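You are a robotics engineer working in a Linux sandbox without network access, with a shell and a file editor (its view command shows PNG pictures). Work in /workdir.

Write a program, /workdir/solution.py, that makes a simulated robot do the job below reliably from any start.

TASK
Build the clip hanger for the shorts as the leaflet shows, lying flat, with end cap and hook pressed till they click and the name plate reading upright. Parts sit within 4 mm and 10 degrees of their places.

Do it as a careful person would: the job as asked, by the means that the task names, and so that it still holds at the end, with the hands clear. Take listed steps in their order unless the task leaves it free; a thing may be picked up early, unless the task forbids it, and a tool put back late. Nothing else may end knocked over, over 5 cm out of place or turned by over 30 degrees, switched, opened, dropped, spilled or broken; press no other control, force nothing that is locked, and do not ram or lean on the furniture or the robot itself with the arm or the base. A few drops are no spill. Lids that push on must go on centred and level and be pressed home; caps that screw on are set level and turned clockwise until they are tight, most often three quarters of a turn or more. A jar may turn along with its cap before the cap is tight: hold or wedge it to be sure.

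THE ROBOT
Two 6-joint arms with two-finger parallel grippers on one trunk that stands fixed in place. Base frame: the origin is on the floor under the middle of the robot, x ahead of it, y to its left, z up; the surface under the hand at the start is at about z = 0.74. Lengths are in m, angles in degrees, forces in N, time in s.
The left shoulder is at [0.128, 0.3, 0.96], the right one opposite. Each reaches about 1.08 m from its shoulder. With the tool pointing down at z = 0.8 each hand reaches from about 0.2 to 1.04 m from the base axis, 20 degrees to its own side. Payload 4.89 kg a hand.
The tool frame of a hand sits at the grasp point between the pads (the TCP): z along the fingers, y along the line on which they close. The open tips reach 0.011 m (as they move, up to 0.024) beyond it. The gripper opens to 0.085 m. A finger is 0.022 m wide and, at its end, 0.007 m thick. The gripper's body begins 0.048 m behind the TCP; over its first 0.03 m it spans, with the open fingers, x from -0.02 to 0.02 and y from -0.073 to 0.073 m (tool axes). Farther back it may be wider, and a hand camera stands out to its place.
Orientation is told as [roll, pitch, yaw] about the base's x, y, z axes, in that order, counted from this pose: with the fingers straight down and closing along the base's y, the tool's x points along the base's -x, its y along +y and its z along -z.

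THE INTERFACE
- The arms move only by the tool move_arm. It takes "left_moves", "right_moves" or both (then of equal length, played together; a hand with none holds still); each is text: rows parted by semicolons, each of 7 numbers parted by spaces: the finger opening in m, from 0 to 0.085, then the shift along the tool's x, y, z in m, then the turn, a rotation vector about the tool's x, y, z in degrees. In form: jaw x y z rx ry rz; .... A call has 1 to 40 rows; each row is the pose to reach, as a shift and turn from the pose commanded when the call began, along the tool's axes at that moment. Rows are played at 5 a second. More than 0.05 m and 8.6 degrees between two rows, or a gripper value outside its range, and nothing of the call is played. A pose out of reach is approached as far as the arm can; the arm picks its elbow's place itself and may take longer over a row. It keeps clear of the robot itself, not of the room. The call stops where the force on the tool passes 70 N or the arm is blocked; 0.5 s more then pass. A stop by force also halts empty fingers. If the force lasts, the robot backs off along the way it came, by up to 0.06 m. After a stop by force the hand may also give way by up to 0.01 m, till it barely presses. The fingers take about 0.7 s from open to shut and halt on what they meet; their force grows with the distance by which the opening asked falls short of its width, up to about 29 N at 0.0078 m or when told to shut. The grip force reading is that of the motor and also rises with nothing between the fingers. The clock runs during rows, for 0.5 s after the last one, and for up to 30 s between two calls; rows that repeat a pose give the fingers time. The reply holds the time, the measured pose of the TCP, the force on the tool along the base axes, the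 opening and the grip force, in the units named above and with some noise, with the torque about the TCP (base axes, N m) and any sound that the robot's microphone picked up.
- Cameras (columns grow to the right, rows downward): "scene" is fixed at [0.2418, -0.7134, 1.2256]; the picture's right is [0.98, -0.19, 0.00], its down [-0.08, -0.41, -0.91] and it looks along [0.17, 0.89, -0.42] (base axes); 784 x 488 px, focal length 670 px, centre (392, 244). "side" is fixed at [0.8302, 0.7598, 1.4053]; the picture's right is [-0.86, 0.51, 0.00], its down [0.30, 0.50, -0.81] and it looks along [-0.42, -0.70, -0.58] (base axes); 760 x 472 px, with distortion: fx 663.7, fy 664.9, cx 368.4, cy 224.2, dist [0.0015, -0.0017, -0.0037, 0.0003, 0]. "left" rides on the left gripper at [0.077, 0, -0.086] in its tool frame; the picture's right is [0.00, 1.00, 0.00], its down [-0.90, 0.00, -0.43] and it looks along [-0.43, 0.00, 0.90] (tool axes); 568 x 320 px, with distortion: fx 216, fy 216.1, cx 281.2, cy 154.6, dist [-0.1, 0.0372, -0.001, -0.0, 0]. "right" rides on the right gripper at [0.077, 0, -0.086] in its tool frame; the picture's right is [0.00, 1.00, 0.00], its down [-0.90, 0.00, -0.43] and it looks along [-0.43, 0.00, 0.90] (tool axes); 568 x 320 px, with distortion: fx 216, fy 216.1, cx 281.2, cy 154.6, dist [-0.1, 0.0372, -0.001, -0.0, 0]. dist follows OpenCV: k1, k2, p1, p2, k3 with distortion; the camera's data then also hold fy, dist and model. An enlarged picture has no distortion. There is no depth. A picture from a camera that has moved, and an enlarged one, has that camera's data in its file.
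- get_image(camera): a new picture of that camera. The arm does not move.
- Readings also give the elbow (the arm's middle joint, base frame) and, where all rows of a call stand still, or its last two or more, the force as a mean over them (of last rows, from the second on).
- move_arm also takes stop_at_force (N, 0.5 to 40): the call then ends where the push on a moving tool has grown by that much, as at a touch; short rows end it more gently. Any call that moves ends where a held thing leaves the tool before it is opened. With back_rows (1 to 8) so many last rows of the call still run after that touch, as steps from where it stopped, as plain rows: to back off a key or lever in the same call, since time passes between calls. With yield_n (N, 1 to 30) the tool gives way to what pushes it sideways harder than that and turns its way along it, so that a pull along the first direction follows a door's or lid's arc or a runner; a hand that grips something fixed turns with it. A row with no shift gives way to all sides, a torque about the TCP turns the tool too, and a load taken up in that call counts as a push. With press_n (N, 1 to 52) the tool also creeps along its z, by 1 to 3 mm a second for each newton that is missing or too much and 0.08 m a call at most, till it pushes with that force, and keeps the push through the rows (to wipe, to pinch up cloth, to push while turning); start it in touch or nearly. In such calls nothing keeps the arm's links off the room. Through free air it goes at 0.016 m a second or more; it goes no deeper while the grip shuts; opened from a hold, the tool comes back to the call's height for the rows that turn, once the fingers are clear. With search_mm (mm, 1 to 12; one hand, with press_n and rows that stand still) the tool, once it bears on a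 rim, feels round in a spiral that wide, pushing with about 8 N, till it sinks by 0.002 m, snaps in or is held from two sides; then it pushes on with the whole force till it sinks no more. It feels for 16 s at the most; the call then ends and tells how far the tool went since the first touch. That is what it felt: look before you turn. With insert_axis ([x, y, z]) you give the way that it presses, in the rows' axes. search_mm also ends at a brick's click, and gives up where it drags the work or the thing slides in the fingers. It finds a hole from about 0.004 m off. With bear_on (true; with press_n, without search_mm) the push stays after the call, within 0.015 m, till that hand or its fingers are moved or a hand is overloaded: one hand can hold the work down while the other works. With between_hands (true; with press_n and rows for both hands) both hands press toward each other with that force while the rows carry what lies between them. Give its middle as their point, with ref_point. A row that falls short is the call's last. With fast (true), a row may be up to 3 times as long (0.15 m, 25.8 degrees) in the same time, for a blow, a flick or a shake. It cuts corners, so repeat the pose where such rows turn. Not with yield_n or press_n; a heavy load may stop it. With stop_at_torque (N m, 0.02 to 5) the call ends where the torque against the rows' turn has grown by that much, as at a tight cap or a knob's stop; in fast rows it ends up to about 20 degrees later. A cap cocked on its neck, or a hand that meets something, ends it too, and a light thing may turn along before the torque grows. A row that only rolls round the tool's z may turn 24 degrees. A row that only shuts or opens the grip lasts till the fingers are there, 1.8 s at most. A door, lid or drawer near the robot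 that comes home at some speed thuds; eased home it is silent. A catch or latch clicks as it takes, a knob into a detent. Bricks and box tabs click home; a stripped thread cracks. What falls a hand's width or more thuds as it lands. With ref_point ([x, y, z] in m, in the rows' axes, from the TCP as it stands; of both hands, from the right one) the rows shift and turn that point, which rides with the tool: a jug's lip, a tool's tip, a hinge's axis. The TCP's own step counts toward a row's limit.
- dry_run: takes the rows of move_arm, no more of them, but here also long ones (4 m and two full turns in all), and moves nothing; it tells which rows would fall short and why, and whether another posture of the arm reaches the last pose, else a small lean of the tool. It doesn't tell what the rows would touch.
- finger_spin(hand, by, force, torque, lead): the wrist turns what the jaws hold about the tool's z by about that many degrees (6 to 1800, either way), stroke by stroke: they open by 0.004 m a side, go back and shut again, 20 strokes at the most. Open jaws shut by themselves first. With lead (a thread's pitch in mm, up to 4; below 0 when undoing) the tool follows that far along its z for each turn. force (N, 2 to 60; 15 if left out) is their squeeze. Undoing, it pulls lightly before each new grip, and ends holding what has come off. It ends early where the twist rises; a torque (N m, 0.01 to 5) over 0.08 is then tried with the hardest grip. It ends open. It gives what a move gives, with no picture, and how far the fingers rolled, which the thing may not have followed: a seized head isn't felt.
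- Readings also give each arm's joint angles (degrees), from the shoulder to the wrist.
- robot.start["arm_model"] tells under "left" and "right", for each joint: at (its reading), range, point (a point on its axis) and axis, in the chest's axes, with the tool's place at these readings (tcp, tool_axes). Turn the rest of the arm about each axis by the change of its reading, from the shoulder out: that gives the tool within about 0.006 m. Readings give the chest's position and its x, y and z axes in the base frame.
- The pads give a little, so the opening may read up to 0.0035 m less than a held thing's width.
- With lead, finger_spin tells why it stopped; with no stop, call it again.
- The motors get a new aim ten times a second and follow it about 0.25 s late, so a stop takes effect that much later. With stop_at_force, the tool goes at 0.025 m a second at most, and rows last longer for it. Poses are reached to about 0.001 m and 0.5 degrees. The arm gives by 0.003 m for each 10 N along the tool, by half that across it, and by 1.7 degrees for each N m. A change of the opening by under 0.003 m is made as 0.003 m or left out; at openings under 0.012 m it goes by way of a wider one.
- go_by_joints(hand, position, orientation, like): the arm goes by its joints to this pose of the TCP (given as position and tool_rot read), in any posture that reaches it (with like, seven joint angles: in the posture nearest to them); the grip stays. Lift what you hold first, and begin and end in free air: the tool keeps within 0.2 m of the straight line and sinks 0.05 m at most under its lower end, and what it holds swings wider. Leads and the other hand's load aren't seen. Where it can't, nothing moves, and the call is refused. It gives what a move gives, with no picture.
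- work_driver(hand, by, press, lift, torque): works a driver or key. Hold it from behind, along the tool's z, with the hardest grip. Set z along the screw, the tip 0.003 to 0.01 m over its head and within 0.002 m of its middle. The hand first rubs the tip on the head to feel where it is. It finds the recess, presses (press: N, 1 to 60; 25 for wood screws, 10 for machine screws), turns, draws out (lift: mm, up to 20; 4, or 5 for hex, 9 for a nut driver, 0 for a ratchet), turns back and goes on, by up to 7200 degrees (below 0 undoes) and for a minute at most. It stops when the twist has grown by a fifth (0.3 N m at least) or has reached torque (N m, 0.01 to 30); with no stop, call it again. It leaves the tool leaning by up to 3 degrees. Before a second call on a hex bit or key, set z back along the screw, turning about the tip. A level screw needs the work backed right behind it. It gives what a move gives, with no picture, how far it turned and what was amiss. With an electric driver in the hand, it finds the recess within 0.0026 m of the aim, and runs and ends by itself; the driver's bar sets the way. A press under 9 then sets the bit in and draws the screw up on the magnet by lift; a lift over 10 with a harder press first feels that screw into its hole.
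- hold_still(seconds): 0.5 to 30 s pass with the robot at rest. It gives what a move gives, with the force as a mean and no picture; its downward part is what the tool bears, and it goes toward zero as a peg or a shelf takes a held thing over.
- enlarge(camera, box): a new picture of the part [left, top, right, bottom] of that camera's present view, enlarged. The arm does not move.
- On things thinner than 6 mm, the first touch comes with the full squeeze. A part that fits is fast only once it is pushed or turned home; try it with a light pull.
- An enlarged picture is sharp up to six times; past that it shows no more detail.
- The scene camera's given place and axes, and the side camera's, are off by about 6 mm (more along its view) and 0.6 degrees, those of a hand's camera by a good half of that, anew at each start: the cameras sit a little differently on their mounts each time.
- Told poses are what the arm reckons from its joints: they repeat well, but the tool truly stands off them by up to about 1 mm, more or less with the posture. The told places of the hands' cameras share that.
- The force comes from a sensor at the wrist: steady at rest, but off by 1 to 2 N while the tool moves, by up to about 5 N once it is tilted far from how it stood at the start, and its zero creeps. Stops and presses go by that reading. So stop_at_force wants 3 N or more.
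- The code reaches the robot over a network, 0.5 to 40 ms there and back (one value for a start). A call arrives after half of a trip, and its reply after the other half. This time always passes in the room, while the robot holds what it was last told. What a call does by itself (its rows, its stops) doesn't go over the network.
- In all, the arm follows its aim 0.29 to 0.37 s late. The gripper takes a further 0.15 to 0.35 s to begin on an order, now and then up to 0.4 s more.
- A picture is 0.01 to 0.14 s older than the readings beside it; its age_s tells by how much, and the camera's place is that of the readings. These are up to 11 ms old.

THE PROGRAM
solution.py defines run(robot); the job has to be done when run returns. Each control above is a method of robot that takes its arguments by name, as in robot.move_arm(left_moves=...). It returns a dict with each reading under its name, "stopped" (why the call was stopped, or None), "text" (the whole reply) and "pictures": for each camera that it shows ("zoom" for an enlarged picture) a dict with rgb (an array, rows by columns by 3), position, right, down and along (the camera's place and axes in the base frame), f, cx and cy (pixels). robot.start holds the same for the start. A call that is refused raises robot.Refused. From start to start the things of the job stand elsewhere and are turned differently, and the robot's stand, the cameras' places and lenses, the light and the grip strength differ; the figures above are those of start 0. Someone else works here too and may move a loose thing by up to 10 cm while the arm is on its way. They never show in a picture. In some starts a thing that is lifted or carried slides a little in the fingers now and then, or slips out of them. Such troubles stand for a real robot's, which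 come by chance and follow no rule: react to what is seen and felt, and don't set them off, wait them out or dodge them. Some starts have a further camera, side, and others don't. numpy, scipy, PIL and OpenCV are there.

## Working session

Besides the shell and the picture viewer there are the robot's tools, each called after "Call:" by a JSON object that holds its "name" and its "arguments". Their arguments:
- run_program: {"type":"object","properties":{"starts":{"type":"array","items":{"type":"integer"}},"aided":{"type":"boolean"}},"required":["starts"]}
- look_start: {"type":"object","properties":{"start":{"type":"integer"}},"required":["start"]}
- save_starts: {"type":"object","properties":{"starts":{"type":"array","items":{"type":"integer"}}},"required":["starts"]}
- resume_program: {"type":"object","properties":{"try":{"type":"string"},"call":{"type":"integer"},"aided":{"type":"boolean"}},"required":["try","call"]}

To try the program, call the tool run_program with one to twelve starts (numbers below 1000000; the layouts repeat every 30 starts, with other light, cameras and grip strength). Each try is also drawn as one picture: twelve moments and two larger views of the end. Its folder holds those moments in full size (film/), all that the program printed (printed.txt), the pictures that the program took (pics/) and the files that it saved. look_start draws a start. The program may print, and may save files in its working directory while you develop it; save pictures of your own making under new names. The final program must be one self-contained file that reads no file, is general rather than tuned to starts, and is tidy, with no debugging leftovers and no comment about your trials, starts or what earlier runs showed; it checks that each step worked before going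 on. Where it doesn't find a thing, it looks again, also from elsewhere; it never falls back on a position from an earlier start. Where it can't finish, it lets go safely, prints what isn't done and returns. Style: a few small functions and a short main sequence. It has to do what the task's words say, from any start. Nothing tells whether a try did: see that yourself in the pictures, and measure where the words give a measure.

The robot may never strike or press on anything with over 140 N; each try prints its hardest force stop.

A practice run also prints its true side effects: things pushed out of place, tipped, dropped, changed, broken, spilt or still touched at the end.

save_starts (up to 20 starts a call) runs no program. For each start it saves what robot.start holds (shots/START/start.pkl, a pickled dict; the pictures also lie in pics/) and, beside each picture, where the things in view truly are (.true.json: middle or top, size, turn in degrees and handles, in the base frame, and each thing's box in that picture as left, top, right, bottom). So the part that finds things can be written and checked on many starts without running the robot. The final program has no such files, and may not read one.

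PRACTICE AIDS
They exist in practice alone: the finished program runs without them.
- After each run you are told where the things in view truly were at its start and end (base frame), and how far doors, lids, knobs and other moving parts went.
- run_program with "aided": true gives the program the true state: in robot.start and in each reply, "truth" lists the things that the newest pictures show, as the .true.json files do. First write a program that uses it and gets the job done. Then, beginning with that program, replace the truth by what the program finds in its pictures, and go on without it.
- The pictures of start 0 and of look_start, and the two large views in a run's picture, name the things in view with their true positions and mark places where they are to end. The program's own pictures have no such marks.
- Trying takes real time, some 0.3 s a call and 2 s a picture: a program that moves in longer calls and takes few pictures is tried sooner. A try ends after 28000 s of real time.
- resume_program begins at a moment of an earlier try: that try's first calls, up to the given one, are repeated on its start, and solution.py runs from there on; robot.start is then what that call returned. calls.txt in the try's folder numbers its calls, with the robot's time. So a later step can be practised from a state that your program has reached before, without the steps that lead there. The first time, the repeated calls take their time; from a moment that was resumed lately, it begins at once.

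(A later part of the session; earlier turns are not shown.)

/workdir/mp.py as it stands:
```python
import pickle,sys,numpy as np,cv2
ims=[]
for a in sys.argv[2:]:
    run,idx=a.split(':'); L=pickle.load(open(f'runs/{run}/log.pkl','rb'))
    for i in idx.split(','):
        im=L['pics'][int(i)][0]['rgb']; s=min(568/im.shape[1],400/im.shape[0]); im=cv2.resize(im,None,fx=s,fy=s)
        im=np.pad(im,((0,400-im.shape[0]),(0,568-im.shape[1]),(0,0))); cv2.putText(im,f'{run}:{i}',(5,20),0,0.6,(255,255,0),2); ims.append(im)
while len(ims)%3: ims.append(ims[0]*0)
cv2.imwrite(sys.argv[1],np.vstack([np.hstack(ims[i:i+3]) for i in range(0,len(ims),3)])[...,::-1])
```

```bash
cd /workdir; sed -n '/DROP rod/,/^press_cap/p' runs/029_start47/debug.txt | grep -v "^   survey" | cut -c1-250 | sed 's/stopped in row.*changed by.*/STOP/' | head -120
```

```text
DROP rod at 0.83 [ 427.  -394.3  775.8   89.8    0.    -0. ]
Looking again: the right hand lost its load
survey  t=372/291
thread rod t=385/380
  find frame (right) pic 53 sc 0.96 ag 1.00 [489.9 -69.5 753.9  -0.2  -0.    0. ] 0.94 | true [490. -69. 754.] yaw -90.0 tilt 90 z [746. 762.] | seat err 
  find sleeve (right) pic 54 sc 0.88 ag 1.00 [449.2 -68.3 753.9  89.8  -0.   -0. ] 0.96 | true [450. -70. 754.] yaw -140.0 tilt 90 z [746. 762.] | seat err [ 1.   0.6 -0. ]
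  find right clip (right) pic 55 sc 0.80 ag 0.75 [ 439.7 -192.8  753.9   -0.3   -0.     0. ] 0.86 | true [ 439. -193.  754.] yaw -90.0 tilt 0 z [746. 762.] | seat err [ 0.3 -0.5 -0.1]
  find left clip (right) pic 56 sc 0.96 ag 0.75 [439.4  53.1 753.9   0.2  -0.    0. ] 0.97 | true [439.  53. 754.] yaw -90.0 tilt 0 z [746. 762.] | seat err [-0.9 -0.6  0.4]
  find rod (right) pic 57 sc 0.70 ag 0.75 [ 428.3 -343.2  758.9  -89.3    0.     0. ] 0.54 [ 427.7 -350.5  756.7  -90.3    3.3    0.1] 0.84 | true [ 428. -348.  757.] yaw -92.0 tilt 87 z [740. 773.] | seat err 
      t422 right [ 427.9 -303.3  754.   -90.3    3.3    0.1] err [-0.35  0.44  0.17  0.05  0.11  0.14] F [ 0.5  0.2 -0.3] w 22.4  
      t424 right [ 427.9 -303.3  754.   -90.3    3.3    0.1] err [-0.34  0.44  0.07  0.05  0.11  0.14] F [ 0.5  0.1 -0.6] w 5.5  
      t434 left [470.4  74.6 776.6  -0.2  -0.    0. ] err [-0.27  0.14 -0.7  -0.19  0.2  -0.1 ] F [-0.7  0.7  0.2] w 0.0  
      t436 left [470.4  74.6 764.9  -0.2  -0.    0. ] err [-0.27  0.14  0.16 -0.19  0.2  -0.1 ] F [0.1 0.1 0.7] w 0.0  
      t438 left [470.3  74.7 765.   -0.3   0.1  -0. ] err [-0.2  -0.1  -2.79 -0.03 -0.06 -0.07] F [-2.6  1.9 11. ] w 0.0  
      t441 right [ 448.5 -445.2  748.5   89.8   -0.    -0. ] err [ 0.11  0.26 -0.21  0.11  0.1   0.2 ] F [-0.5 -0.2 -1. ] w 5.5  
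      t443 right [ 449.2 -241.2  749.7   89.8   -0.    -0. ] err [-193.42    0.31   -0.41    0.11   -0.3     0.  ] F [-0.9  0.  -1.3] w 5.5  STOP
      t446 right [ 449.2 -241.2  749.7   89.3   -0.    -0. ] err [-190.14   -2.07   -1.01    0.01    0.     -0.1 ] F [-0.6 -0.9 -0.5] w 5.5  STOP
      t450 right [ 449.2 -241.2  749.7   89.8   -0.5   -0. ] err [-189.39    0.37    0.34    0.01    0.1     0.1 ] F [-0.3  0.1 -0.8] w 5.5  STOP
      t453 right [ 449.2 -241.2  749.7   89.8    0.5   -0. ] err [-188.34   -0.01   -3.06    0.01    0.     -0.1 ] F [-0.9 -1.1 -1.3] w 5.5  STOP
      t456 right [ 449.2 -241.2  749.7   90.3   -0.    -0. ] err [-188.48    1.82   -0.61    0.01    0.1     0.1 ] F [-0.6 -0.7 -1.3] w 5.5  STOP
      t459 right [ 449.2 -241.2  749.7   89.3   -0.5   -0. ] err [-188.51   -2.2     0.23    0.01    0.2    -0.2 ] F [-0.2 -1.6 -1.2] w 5.5  STOP
      t462 right [ 449.2 -241.2  749.7   89.3    0.5   -0. ] err [-188.55   -1.67   -2.46    0.01   -0.2     0.1 ] F [-0.4 -0.7 -0.6] w 5.5  STOP
      t465 right [ 449.2 -241.2  749.7   90.3   -0.5   -0. ] err [-188.39    2.36    1.03    0.01    0.4     0.2 ] F [-0.4 -0.9 -1.6] w 5.5  STOP
      t468 right [ 449.2 -241.2  749.7   90.3    0.5   -0. ] err [-188.19    1.29   -2.66    0.01   -0.1    -0.2 ] F [ 0.3 -0.3 -1.3] w 5.5  STOP
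      t472 right [ 449.2 -241.2  749.7   88.8   -0.    -0. ] err [-188.05   -3.16   -1.51    0.01    0.3     0.2 ] F [-0.9 -0.5 -1.1] w 5.5  STOP
      t475 right [ 449.2 -241.2  749.7   89.8   -1.    -0. ] err [-187.67   -0.31    2.37   -0.49   -0.1    -0.11] F [-1.1 -0.1 -1.3] w 5.5  STOP
      t478 right [ 449.2 -241.2  749.7   89.8    1.    -0. ] err [-186.59    0.82   -4.67    0.21   -0.3     0.2 ] F [-0.4 -1.9 -0.9] w 5.5  STOP
      t481 right [ 449.2 -241.2  749.7   90.8   -0.    -0. ] err [-186.53    3.19   -1.01    0.21    0.5     0.  ] F [-0.7 -1.3 -1.7] w 5.5  STOP
      t484 right [ 449.2 -241.2  749.7   88.8   -0.5   -0. ] err [-186.33   -3.5     0.21    0.01   -0.2    -0.2 ] F [-1.2 -0.7 -0.5] w 5.5  STOP
      t487 right [ 449.2 -241.2  749.7   88.8    0.5   -0. ] err [-186.43   -2.93   -2.54   -0.09   -0.2     0.2 ] F [-0.6 -0.8 -0.9] w 5.5  STOP
      t490 right [ 449.2 -241.2  749.7   89.3   -1.    -0. ] err [-186.41   -1.43    1.64   -0.19    0.2    -0.1 ] F [ 0.2 -0.3 -0.7] w 5.5  STOP
      t493 right [ 449.2 -241.2  749.7   89.3    1.    -0. ] err [-186.24   -1.6    -3.76   -0.09   -0.2     0.2 ] F [-1.2 -0.7 -1.4] w 5.5  STOP
      t496 right [ 449.2 -241.2  749.7   90.3   -1.    -0. ] err [-183.34    1.07    2.39    0.11    0.3    -0.2 ] F [-0.5 -0.6 -1. ] w 5.5  STOP
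      t500 right [ 449.2 -241.2  749.7   90.3    1.    -0. ] err [-180.83    2.     -4.77    0.11   -0.4    -0.1 ] F [-0.6 -0.2 -0.4] w 5.5  STOP
      t503 right [ 449.2 -241.2  749.7   90.8   -0.5   -0. ] err [-178.22    2.73    0.44    0.11   -0.      0.1 ] F [-0.5  0.3 -0.9] w 5.5  STOP
      t506 right [ 449.2 -241.2  749.7   90.8    0.5   -0. ] err [-176.61    3.21   -2.35    0.11    0.     -0.1 ] F [-0.8 -1.3 -1.8] w 5.5  STOP
Looking again: the part does not go in
      t521 right [ 428.1 -303.2  762.   -90.2    3.3    0.1] err [-0.19  0.61  0.15  0.04  0.18  0.1 ] F [ 0.3 -0.7 -0.3] w 5.5  
      t522 right [ 428.1 -303.2  753.5  -90.2    3.3    0.1] err [ 0.02  0.03  0.76  0.04  0.08 -0.1 ] F [ 0.3 -0.4  0.6] w 5.5  
survey  t=528/513
thread rod t=542/537
  find frame (right) pic 63 sc 0.96 ag 1.00 [488.8 -53.9 753.9  -1.   -0.    0. ] 0.97 | true [489. -54. 754.] yaw -91.0 tilt 90 z [746. 762.] | seat err 
  find sleeve (right) pic 64 sc 0.87 ag 1.00 [447.6 -54.8 753.9  89.8  -0.    0. ] 0.97 | true [448. -55. 754.] yaw 111.0 tilt 90 z [746. 762.] | seat err [-1.6  1.2  0.8]
Looking again: the sleeve is off its place
survey  t=562/537
lay_aside rod t=575/571
  find rod (right) pic 69 sc 0.70 ag 0.72 [ 428.6 -357.5  758.9  -89.5    0.     0. ] 0.49 [ 427.7 -362.1  755.4  -90.4    3.1    0. ] 0.81 | true [ 428. -347.  756.] yaw -92.0 tilt 87 z [740. 772.] | seat err 
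      t598 right [ 428.  -316.6  747.9  -90.4    3.1    0. ] err [-0.08  0.39 -0.13 -0.14  0.06 -0.12] F [-0.4 -1.  -0.1] w 22.4  
      t600 right [ 428.  -316.6  747.9  -90.4    3.1    0. ] err [-0.03  0.39 -0.23 -0.14 -0.04 -0.12] F [-0.2 -1.   0.1] w 5.5  
      t606 right [ 575.4 -317.2  748.2  -90.     0.     0. ] err [-0.22  0.3  -0.02 -0.1  -0.1   0.1 ] F [-0.3 -1.1 -0.9] w 5.5  
set_in sleeve t=609/571
  find frame (right) pic 71 sc 0.96 ag 1.00 [488.8 -53.8 753.9  -1.   -0.    0. ] 0.94 | true [489. -54. 754.] yaw -91.0 tilt 90 z [746. 762.] | seat err 
  find sleeve (right) pic 72 sc 0.85 ag 1.00 [447.8 -54.7 753.9  89.8  -0.    0. ] 0.97 | true [448. -55. 754.] yaw -37.0 tilt 90 z [746. 762.] | seat err 
      t621 right [447.8 -54.7 748.9  89.8  -0.    0. ] err [-0.79  0.31 -0.14  0.07  0.    0.2 ] F [-0.7 -0.4 -0.4] w 26.0  
      t622 right [447.8 -54.7 748.9  89.8  -0.    0. ] err [ 0.08 -0.06  0.16  0.17  0.3  -0.2 ] F [-0.6  0.9  0.4] w 15.2  
      t624 right [448.8 -53.  750.1  89.   -0.   -0. ] err [ 0.3   0.01 -0.3  -0.05  0.    0.2 ] F [-1.  -0.4 -0.4] w 15.2  
      t624 right [448.8 -53.  748.6  89.   -0.   -0. ] err [-0.02 -0.12  0.6  -0.05  0.3  -0.1 ] F [-1.5  0.1  2.5] w 15.2  
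  find sleeve (right) pic 73 sc 0.89 ag 1.00 [448.4 -53.7 753.9  88.9  -0.    0. ] 0.94 | true [449. -53. 754.] yaw -169.0 tilt 90 z [746. 762.] | seat err [-0.6  0.4 -0.1]
thread rod t=631/571
  find frame (right) pic 74 sc 0.96 ag 1.00 [489.  -53.9 753.9  -0.9  -0.    0. ] 0.96 | true [489. -54. 754.] yaw -91.0 tilt 90 z [746. 762.] | seat err 
  find sleeve (right) pic 75 sc 0.88 ag 1.00 [448.6 -53.5 753.9  88.9  -0.    0. ] 0.95 | true [449. -53. 754.] yaw -169.0 tilt 90 z [746. 762.] | seat err [-0.3  0.5 -0.1]
  find right clip (right) pic 76 sc 0.95 ag 0.76 [ 437.8 -177.4  753.9   -0.1    0.     0. ] 0.96 | true [ 438. -177.  754.] yaw -90.0 tilt 0 z [746. 762.] | seat err [ 0.8 -1.4  0.8]
  find left clip (right) pic 77 sc 0.97 ag 0.75 [437.8  70.2 753.9  -3.1  -0.    0. ] 0.97 | true [437.  71. 754.] yaw -93.0 tilt 0 z [746. 762.] | seat err [-3.3  0.2 -2.1]
Looking again: the left clip is off its place
survey  t=646/571
set_in left clip t=659/654
  find frame (left) pic 82 sc 0.95 ag 1.00 [489.1 -53.1 754.6  -0.8  -0.   -0. ] 0.94 | true [489. -54. 754.] yaw -91.0 tilt 90 z [746. 762.] | seat err 
  find left clip (left) pic 83 sc 0.97 ag 0.75 [437.6  71.  754.6  -2.8  -0.   -0. ] 0.97 | true [437.  71. 754.] yaw -93.0 tilt 0 z [746. 762.] | seat err 
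      t682 left [420.6  71.8 749.6  -2.8  -0.   -0. ] err [-0.35  0.52 -0.3  -0.1   0.    0.2 ] F [0.3 0.9 1.1] w 32.9  
      t683 left [420.6  71.8 749.6  -2.8  -0.   -0. ] err [-0.35  0.52 -0.3   0.    0.    0.2 ] F [0.5 0.8 1.2] w 22.0  
      t684 left [423.5  70.9 750.3  -0.8  -0.   -0. ] err [-0.18 -0.41 -0.2   0.13  0.2  -0.3 ] F [0.7 0.  1. ] w 22.0  
      t685 left [423.5  70.9 748.8  -0.8  -0.   -0. ] err [-0.16 -0.    0.4   0.13 -0.1   0.2 ] F [0.6 0.3 0.9] w 22.0  
  find left clip (left) pic 84 sc 0.97 ag 0.74 [441.3  71.  754.6  -0.8  -0.   -0. ] 0.97 | true [441.  70. 754.] yaw -91.0 tilt 0 z [746. 762.] | seat err [ 0.4  0.4 -0. ]
thread rod t=670/690
  find frame (right) pic 85 sc 0.96 ag 1.00 [488.9 -53.9 753.9  -0.9  -0.    0. ] 0.96 | true [489. -54. 754.] yaw -91.0 tilt 90 z [746. 762.] | seat err 
  find sleeve (right) pic 86 sc 0.88 ag 1.00 [448.3 -53.6 753.9  89.   -0.    0. ] 0.95 | true [449. -53. 754.] yaw -37.0 tilt 90 z [746. 762.] | seat err [-0.4  0.6 -0.1]
  find right clip (right) pic 87 sc 0.94 ag 0.76 [ 437.8 -177.   753.9   -0.2   -0.     0. ] 0.96 | true [ 438. -177.  754.] yaw -90.0 tilt 0 z [746. 762.] | seat err [ 0.9 -0.9  0.7]
  find left clip (right) pic 88 sc 0.97 ag 0.74 [440.8  70.  753.9  -1.   -0.    0. ] 0.97 | true [441.  70. 754.] yaw -91.0 tilt 0 z [746. 762.] | seat err [-0.2  0.1 -0.1]
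  find rod (right) pic 89 sc 0.46 ag 0.84 [ 577.8 -337.5  758.9   89.7   -0.    -0. ] 0.43 [ 575.2 -346.3  749.2   89.8    0.1   -0. ] 0.94 | true [ 576. -347.  749.] yaw -179.0 tilt 90 z [742. 756.] | seat err 
      t719 right [ 575.  -393.3  743.8   89.8    0.1   -0. ] err [-0.28 -0.31  2.48 -0.06  0.07  0.24] F [ 0.2 -0.4  0.7] w 22.4  STOP
      t721 right [ 575.3 -393.6  746.3   89.7    0.2    0.2] err [0.1 0.  0.2 0.  0.  0. ] F [ 0.3 -0.7  0.5] w 5.5  
Looking again: the right hand lost its load
survey  t=725/694
lay_aside right clip t=739/734
  find right clip (right) pic 95 sc 0.95 ag 0.77 [ 437.7 -177.2  753.9   -0.2   -0.     0. ] 0.95 | true [ 438. -177.  754.] yaw -90.0 tilt 0 z [746. 762.] | seat err 
      t757 right [ 415.9 -177.2  748.9   -0.2   -0.     0. ] err [-0.18  0.01 -0.05 -0.22  0.1   0.1 ] F [-0.5 -0.7 -0.6] w 31.9  
      t758 right [ 415.9 -177.2  748.9   -0.2   -0.     0. ] err [-0.18  0.01 -0.05 -0.22  0.1   0.1 ] F [-0.4 -0.7 -1. ] w 22.0  
Looking again: the right hand lost its load
survey  t=765/734
lay_aside right clip t=779/774
  find right clip (right) pic 100 sc 0.96 ag 0.71 [ 395.5 -148.6  753.9  -46.6   -0.     0. ] 0.97 | true [ 396. -148.  754.] yaw -136.0 tilt 0 z [746. 762.] | seat err 
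      t798 right [ 385.6 -138.   748.9  -46.6   -0.     0. ] err [ 0.22 -0.15 -0.35 -0.21  0.   -0.  ] F [-0.3 -0.4  0.3] w 31.9  
      t799 right [ 385.6 -138.   748.9  -46.6   -0.     0. ] err [ 0.22 -0.15 -0.35 -0.21  0.   -0.  ] F [-0.5 -0.1  0.3] w 22.0  
      t806 right [ 355.9 -107.5  748.1  -90.     0.     0. ] err [-0.09 -0.33  0.5   0.2   0.   -0.3 ] F [-0.2  0.1 -0.4] w 22.0  STOP
lay_aside left clip t=808/774
  find left clip (left) pic 101 sc 0.87 ag 0.74 [441.   71.1 754.6  -0.8  -0.   -0. ] 0.96 | true [441.  70. 754.] yaw -91.0 tilt 0 z [746. 762.] | seat err 
      t821 left [426.5  71.3 749.6  -0.8  -0.   -0. ] err [ 0.32 -0.22 -0.6  -0.11 -0.1   0.2 ] F [0.7 0.5 0.7] w 31.9  
      t823 left [426.5  71.3 749.6  -0.8  -0.   -0. ] err [ 0.32 -0.22 -0.5  -0.11 -0.1   0.2 ] F [0.3 0.4 0.6] w 22.0  
Looking again: the left hand lost its load
survey  t=812/827
lay_aside left clip t=840/836
  find left clip (left) pic 106 sc 0.88 ag 0.74 [433.7  71.6 754.6  -2.8  -0.    0. ] 0.97 | true [433.  71. 754.] yaw -93.0 tilt 0 z [746. 762.] | seat err 
      t864 left [419.2  72.3 749.6  -2.8  -0.    0. ] err [-0.14  0.65 -0.2   0.16  0.    0.2 ] F [0.3 0.  0.7] w 32.5  
      t865 left [419.2  72.3 749.6  -2.8  -0.    0. ] err [0.79 0.09 0.1  0.16 0.   0.2 ] F [ 0.2 -0.4  0.6] w 22.0  
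      t873 left [356.3  81.9 749.2 -90.    0.    0. ] err [-0.16  0.03  0.5  -0.1   0.    0.  ] F [0.7 0.4 0.4] w 22.0  STOP
set_in sleeve t=856/875
  find frame (right) pic 107 sc 0.85 ag 1.00 [489.1 -53.6 753.9  -1.   -0.    0. ] 0.97 | true [489. -54. 754.] yaw -91.0 tilt 90 z [746. 762.] | seat err 
  find sleeve (right) pic 108 sc 0.89 ag 1.00 [448.5 -52.9 753.9  89.   -0.    0. ] 1.00 | true [449. -53. 754.] yaw -46.0 tilt 90 z [746. 762.] | seat err 
      t891 right [448.5 -52.9 748.9  89.   -0.    0. ] err [-0.17  0.06 -0.75 -0.07  0.1  -0.  ] F [-0.2  0.  -0.6] w 26.0  
      t893 right [448.5 -52.9 748.9  89.   -0.    0. ] err [-0.07  0.07 -0.65 -0.07  0.1  -0.  ] F [-0.3  0.2  0.3] w 15.2  
      t894 right [449.1 -53.  749.3  89.   -0.   -0. ] err [-0.54 -0.07 -0.2  -0.09  0.1   0.  ] F [-0.7  0.4  0. ] w 15.2  
      t895 right [449.1 -53.  747.8  89.   -0.   -0. ] err [-0.54 -0.07  0.8   0.01  0.1   0.  ] F [-1.1  1.3  0.7] w 15.2  STOP
  find sleeve (right) pic 109 sc 0.92 ag 1.00 [448.7 -53.4 753.9  89.   -0.    0. ] 1.00 | true [449. -53. 754.] yaw -46.0 tilt 90 z [746. 762.] | seat err [-0.5  0.4 -0. ]
set_in right clip t=901/879
  find frame (right) pic 110 sc 0.86 ag 1.00 [489.1 -54.  753.9  -1.   -0.    0. ] 0.96 | true [489. -54. 754.] yaw -91.0 tilt 90 z [746. 762.] | seat err 
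  find right clip (right) pic 111 sc 0.96 ag 0.75 [ 355.5 -121.7  753.9  -89.7   -0.     0. ] 0.97 | true [ 356. -121.  754.] yaw -180.0 tilt 0 z [746. 762.] | seat err 
      t913 right [ 355.4 -104.7  748.9  -89.7   -0.     0. ] err [-0.31  0.06  0.06  0.09  0.3  -0.  ] F [-0.3  0.1  0. ] w 31.5  
      t914 right [ 355.4 -104.7  748.9  -89.7   -0.     0. ] err [-0.24 -0.07  0.16  0.09 -0.1  -0.3 ] F [-0.8 -0.5  0.1] w 22.0  
Looking again: the right hand lost its load
survey  t=920/879
```

```bash
cd /workdir; grep -B3 "not where it was" runs/029_start33/debug.txt | cut -c1-220; echo; grep -B5 "missed its\|off its" runs/029_start40/debug.txt | cut -c1-220| sed 's/stopped in row.*changed by.*/STOP/'
```

```text
      t170 right [423.1 -92.8 749.8  -0.1  -0.   -0. ] err [-0.18  0.45 -0.5  -0.16  0.    0.1 ] F [-0.2  0.8  0.5] w 27.1  
      t171 right [423.1 -92.8 748.3  -0.1  -0.   -0. ] err [-0.28  0.55  0.7  -0.16  0.    0.1 ] F [-0.3  1.1  0.5] w 27.1  stopped in row 2 (right hand): the force on the tool changed by as muc
  find right clip (right) pic 28 sc 0.60 ag 0.58 TIPPED [440.7 -93.7 753.7  -2.3   0.    0. ] 0.61 | true [440. -91. 760.] yaw -92.0 tilt 47 z [746. 774.] | seat err [-0.  0.  0.]
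Looking again: the right clip is not where it was
--
set_in left clip t=324/318
  find frame (right) pic 46 sc 0.89 ag 1.00 [489.6  31.4 753.7  -0.4  -0.    0. ] 0.81 | true [490.  31. 754.] yaw -90.0 tilt 90 z [746. 762.] | seat err 
  find left clip (right) pic 47 sc 0.31 ag 0.11 TIPPED [ 725.8 -145.7  753.7  -94.5   -0.     0. ] 0.45 | true [440. -93. 754.] yaw 90.0 tilt 180 z [746. 762.] | seat err 
Looking again: the left clip is not where it was
--
set_in left clip t=359/354
  find frame (right) pic 52 sc 0.88 ag 1.00 [489.9  30.8 753.7  -0.5  -0.   -0. ] 0.95 | true [490.  31. 754.] yaw -90.0 tilt 90 z [746. 762.] | seat err 
  find left clip (right) pic 53 sc 0.31 ag 0.11 TIPPED [ 725.7 -145.7  753.7  -94.5   -0.     0. ] 0.43 | true [440. -93. 754.] yaw 90.0 tilt 180 z [746. 762.] | seat err 
Looking again: the left clip is not where it was

  find right clip (left) pic 27 sc 0.60 ag 0.16 TIPPED [ 397.1   78.5  753.7 -113.9    0.     0. ] 0.20 | true [ 441. -139.  757.] yaw 173.0 tilt 90 z [746. 768.] | seat err 
lay_aside right clip t=153/160
  find right clip (left) pic 28 sc 0.60 ag 0.19 TIPPED [ 396.8   77.9  753.7 -114.     0.     0. ] 0.21 | true [ 441. -139.  757.] yaw 173.0 tilt 90 z [746. 768.] | seat err 
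      t168 left [396.8  77.9 755.7 -24.  -35.    0. ] err [ 0.17 -0.17 -0.3   0.08 -0.1   0.26] F [ 0.8 -0.7  0.2] w 68.4  
      t170 left [396.8  77.9 755.7 -24.  -35.    0. ] err [ 0.38  0.46  3.22  0.41 -0.1   0.08] F [-0.6 -0.3  1.3] w 0.0  stopped in row 4 (left hand): the held thing left the tool; the comman
Looking again: the left hand missed its grip
--
  find right clip (right) pic 34 sc 0.60 ag 0.04 TIPPED [408.3  48.5 754.8 -95.6  -0.   -0. ] 0.47 | true [ 441. -139.  757.] yaw 173.0 tilt 90 z [746. 768.] | seat err 
lay_aside right clip t=211/185
  find right clip (right) pic 35 sc 0.60 ag 0.07 TIPPED [405.5  48.7 754.8 -89.    0.   -0. ] 0.18 | true [ 441. -139.  757.] yaw 173.0 tilt 90 z [746. 768.] | seat err 
      t218 right [405.5  48.7 756.8   1.  -35.    0. ] err [ 2.79  0.04  4.62 -0.08  0.1   0.04] F [-0.8  0.5  0.7] w 68.4  STOP
      t221 right [405.1  48.8 762.2   0.9 -34.9   0.1] err [ 2.38  0.49  4.22 -0.08 -0.1  -0.06] F [-2.8 -2.3 11.3] w 0.0  
Looking again: the right hand missed its grip
--
   survey cube 0.83 [ 523.8 -282.    89.9]
thread rod t=460/456
  find frame (right) pic 64 sc 0.96 ag 1.00 [490.1 -19.2 754.8  -0.   -0.    0. ] 0.97 | true [490. -20. 754.] yaw -90.0 tilt 90 z [746. 762.] | seat err 
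  find sleeve (right) pic 65 sc 0.88 ag 1.00 [450.4 -19.6 754.8  89.8  -0.    0. ] 0.95 | true [450. -20. 754.] yaw -124.0 tilt 90 z [746. 762.] | seat err [-0.4 -0.3 -0.2]
  find right clip (right) pic 66 sc 0.85 ag 0.57 [ 435.  -141.9  754.8    0.4   -0.     0. ] 0.82 | true [ 440. -142.  754.] yaw 90.0 tilt 180 z [746. 762.] | seat err [-5.   0.3  0.4]
Looking again: the right clip is off its place
--
      t516 right [ 424.2 -142.3  749.8    0.4   -0.     0. ] err [0.09 0.1  0.37 0.11 0.2  0.1 ] F [ 0.8 -0.2  0.1] w 32.4  
      t518 right [ 424.2 -142.3  749.8    0.4   -0.     0. ] err [0.09 0.1  0.27 0.11 0.2  0.1 ] F [ 0.5 -0.1 -0.2] w 22.0  
      t519 right [ 422.7 -142.3  751.1   -0.2   -0.    -0. ] err [ 0.04 -0.58 -0.2   0.15 -0.2   0.  ] F [ 0.9  0.2 -0.2] w 22.0  
      t520 right [ 422.7 -142.3  749.6   -0.2   -0.    -0. ] err [ 0.44  0.42  0.4   0.15 -0.2   0.  ] F [1.1 0.3 0.1] w 22.0  STOP
  find right clip (right) pic 73 sc 0.90 ag 0.62 [ 435.4 -141.7  754.8    0.1   -0.     0. ] 0.81 | true [ 439. -142.  754.] yaw 90.0 tilt 180 z [746. 762.] | seat err [-4.2  0.6  0.3]
Looking again: the right clip is off its place
```

```bash
cd /workdir; grep -n "70 N\|passed" runs/029_start47/debug.txt runs/029_start47/calls.txt | cut -c1-400 | head; sed -n '/DROP left/,+40p' runs/029_start33/debug.txt | grep "survey  \|clip" | cut -c1-150;  python3 mp.py pics/m.png 029_start47:57,58 029_start40:27,34,66,73,25 029_start33:42,43
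```

```text
DROP left clip at 0.85 [450.8 152.2 774.7  10.2   0.    0. ]
survey  t=286/311
   survey left clip 0.32 [ 715.7 -144.4  -90.1]
   survey left clip 0.00 [ 654.7  161.8 -105. ]
set_in left clip t=324/318
  find left clip (right) pic 47 sc 0.31 ag 0.11 TIPPED [ 725.8 -145.7  753.7  -94.5   -0.     0. ] 0.45 | true [440. -93. 754.] yaw 90.0 tilt 180 z [7
Looking again: the left clip is not where it was
survey  t=346/318
   survey left clip 0.44 [448.2 154.1  -7.6]
   survey left clip 0.35 [ 717.7 -144.4  -90.1]
set_in left clip t=359/354
  find left clip (right) pic 53 sc 0.31 ag 0.11 TIPPED [ 725.7 -145.7  753.7  -94.5   -0.     0. ] 0.43 | true [440. -93. 754.] yaw 90.0 tilt 180 z [7
Looking again: the left clip is not where it was
survey  t=381/354
   survey right clip 0.88 [439.8 -93.9   7.4]
   survey left clip 0.57 [448.2 154.1  -7.6]
   survey left clip 0.33 [ 719.7 -144.4   89.9]
lay_aside right clip t=394/389
  find right clip (right) pic 58 sc 0.92 ag 0.81 [440.4 -92.8 753.7  -0.1  -0.    0. ] 0.97 | true [440. -93. 754.] yaw 90.0 tilt 180 z [746. 762.] | 
```

View /workdir/pics/m.png

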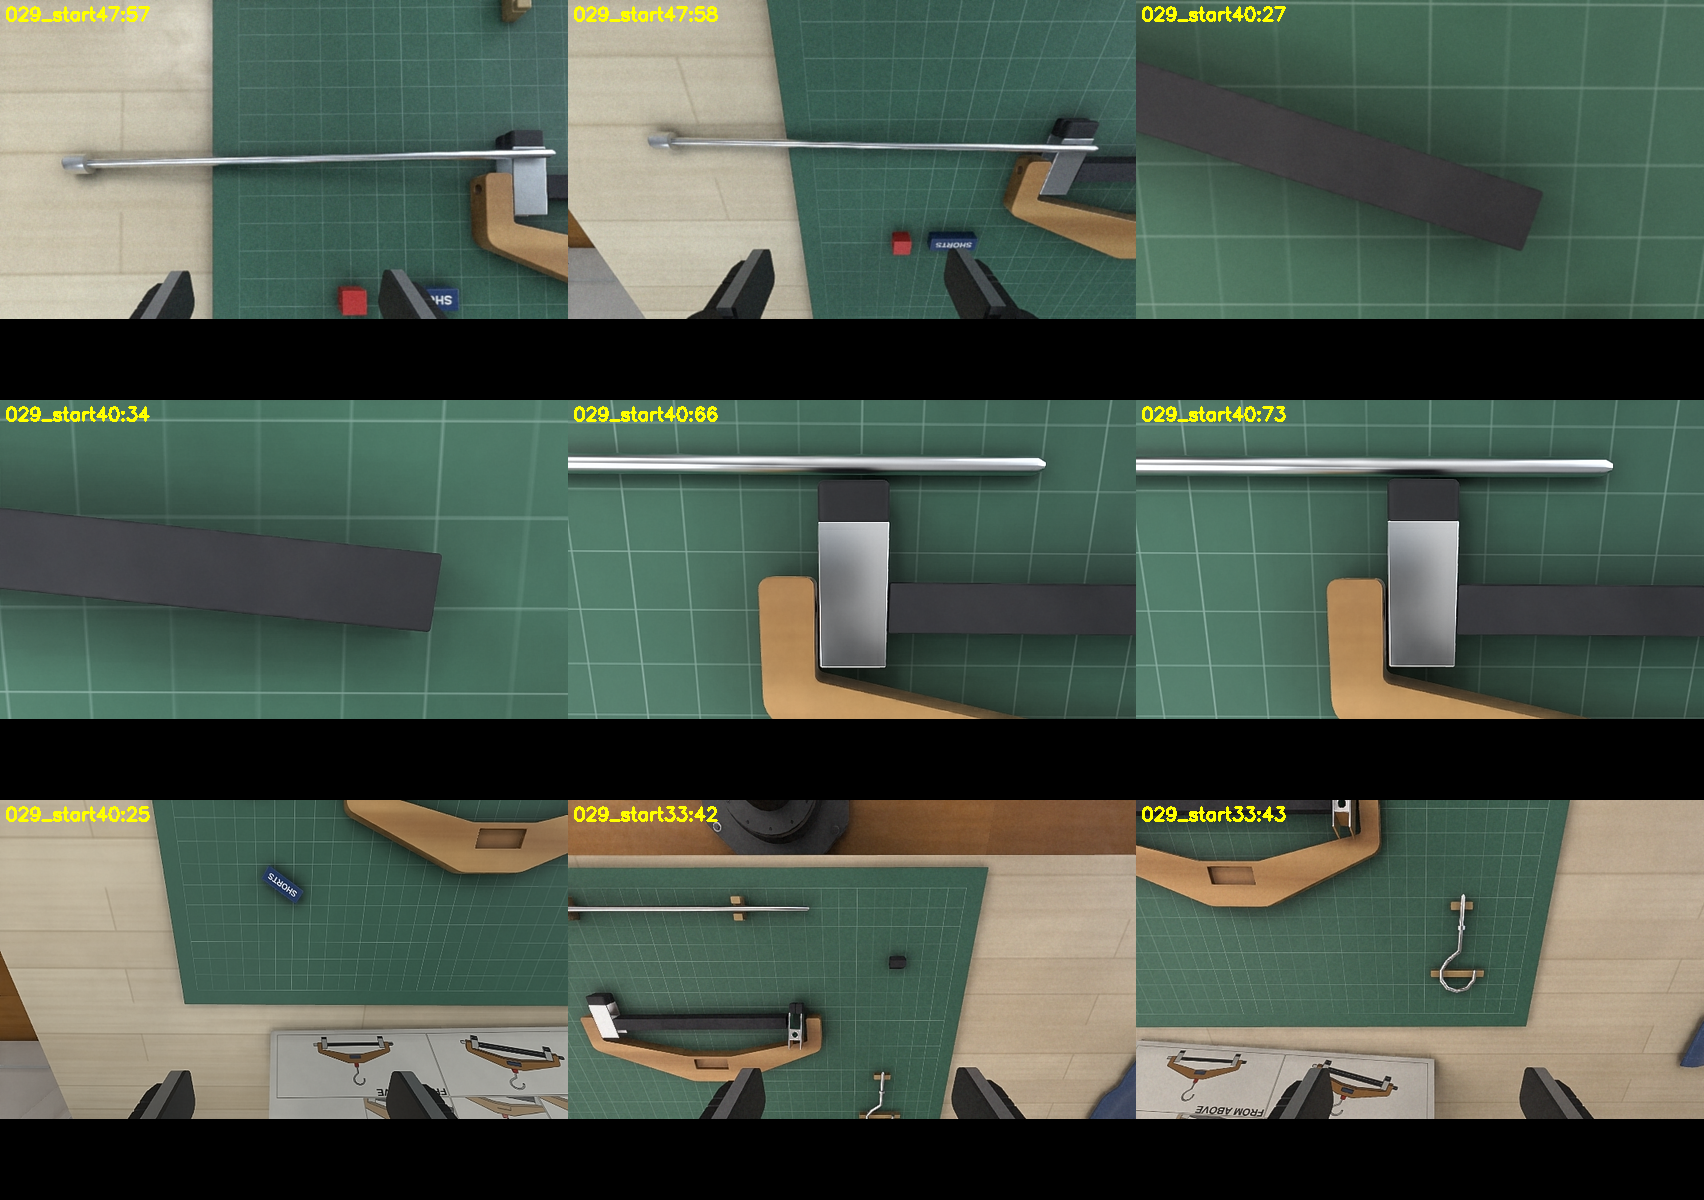

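```bash
cd /workdir; grep -n "stopped" runs/029_start47/debug.txt | grep -v "changed by as" | cut -c1-300; grep -c . runs/029_start47/calls.txt; grep -n -i "force" runs/029_start47/calls.txt | grep -v "stop_at_force" | cut -c1-250 | head; head -c 600 runs/029_start47/calls.txt; awk '/ F \[/{s=$0; sub(/.* F \[/,"",s); sub(/\].*/,"",s); n=split(s,a," "); if (sqrt(a[1]^2+a[2]^2+a[3]^2)>16) print NR": "$0}' runs/029_start47/debug.txt | cut -c1-220
```

```text
289:      t963 right [ 419.4 -175.7  775.9   -1.2    0.1    0. ] err [-0.09 -0.2  -0.55  0.    0.   -0.  ] F [-1.2 -0.4  0.4] w 0.0  stopped in row 1 (right hand): the held thing left the tool; the comma
815
1 2.9 s move_arm
2 6.1 s move_arm
3 6.1 s enlarge
4 9.6 s move_arm
5 12.6 s move_arm
6 12.6 s enlarge
7 14.4 s move_arm
8 14.4 s enlarge
9 16.7 s move_arm
10 16.7 s enlarge
11 18.7 s move_arm
12 18.7 s enlarge
13 22.1 s move_arm
14 22.2 s enlarge
15 25.4 s move_arm
16 25.4 s enlarge
17 31.8 s move_arm
18 34.1 s move_arm
19 34.2 s enlarge
20 36.0 s move_arm
21 36.0 s enlarge
22 38.2 s move_arm
23 38.2 s enlarge
24 40.3 s move_arm
25 40.3 s enlarge
26 43.7 s move_arm
27 43.8 s enlarge
28 47.0 s move_arm
29 47.0 s enlarge
30 53.3 s move_arm
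31 56.3 s move_arm
32 56.3 s enlarge
33 58.6 s move_arm
388:       t1299 left [561.  -55.7 750.3  -1.1  -0.   -0. ] err [4.69 0.45 0.8  0.15 0.2  0.2 ] F [17.2 -0.5 -2.6] w 4.7  
389:       t1300 left [559.  -55.6 750.3  -1.1  -0.   -0. ] err [6.19 0.5  0.5  0.15 0.2  0.1 ] F [16.9 -0.5 -0.3] w 4.7  
390:       t1301 left [557.  -55.6 750.3  -1.1  -0.   -0. ] err [6.88 0.68 0.6  0.25 0.2  0.1 ] F [22.3 -0.6 -2.7] w 4.7  
391:       t1302 left [555.  -55.6 750.3  -1.1  -0.   -0. ] err [7.68 0.76 0.8  0.25 0.2  0.1 ] F [23.  -1.7 -1.2] w 4.7  
392:       t1303 left [553.  -55.5 750.3  -1.1  -0.   -0. ] err [8.58 0.84 1.3  0.25 0.2  0.1 ] F [27.1 -1.2 -1.3] w 4.7  
393:       t1304 left [551.  -55.5 750.3  -1.1  -0.   -0. ] err [8.79 1.06 1.3  0.25 0.4  0.  ] F [29.8 -1.4 -3.1] w 4.7 snap 
```

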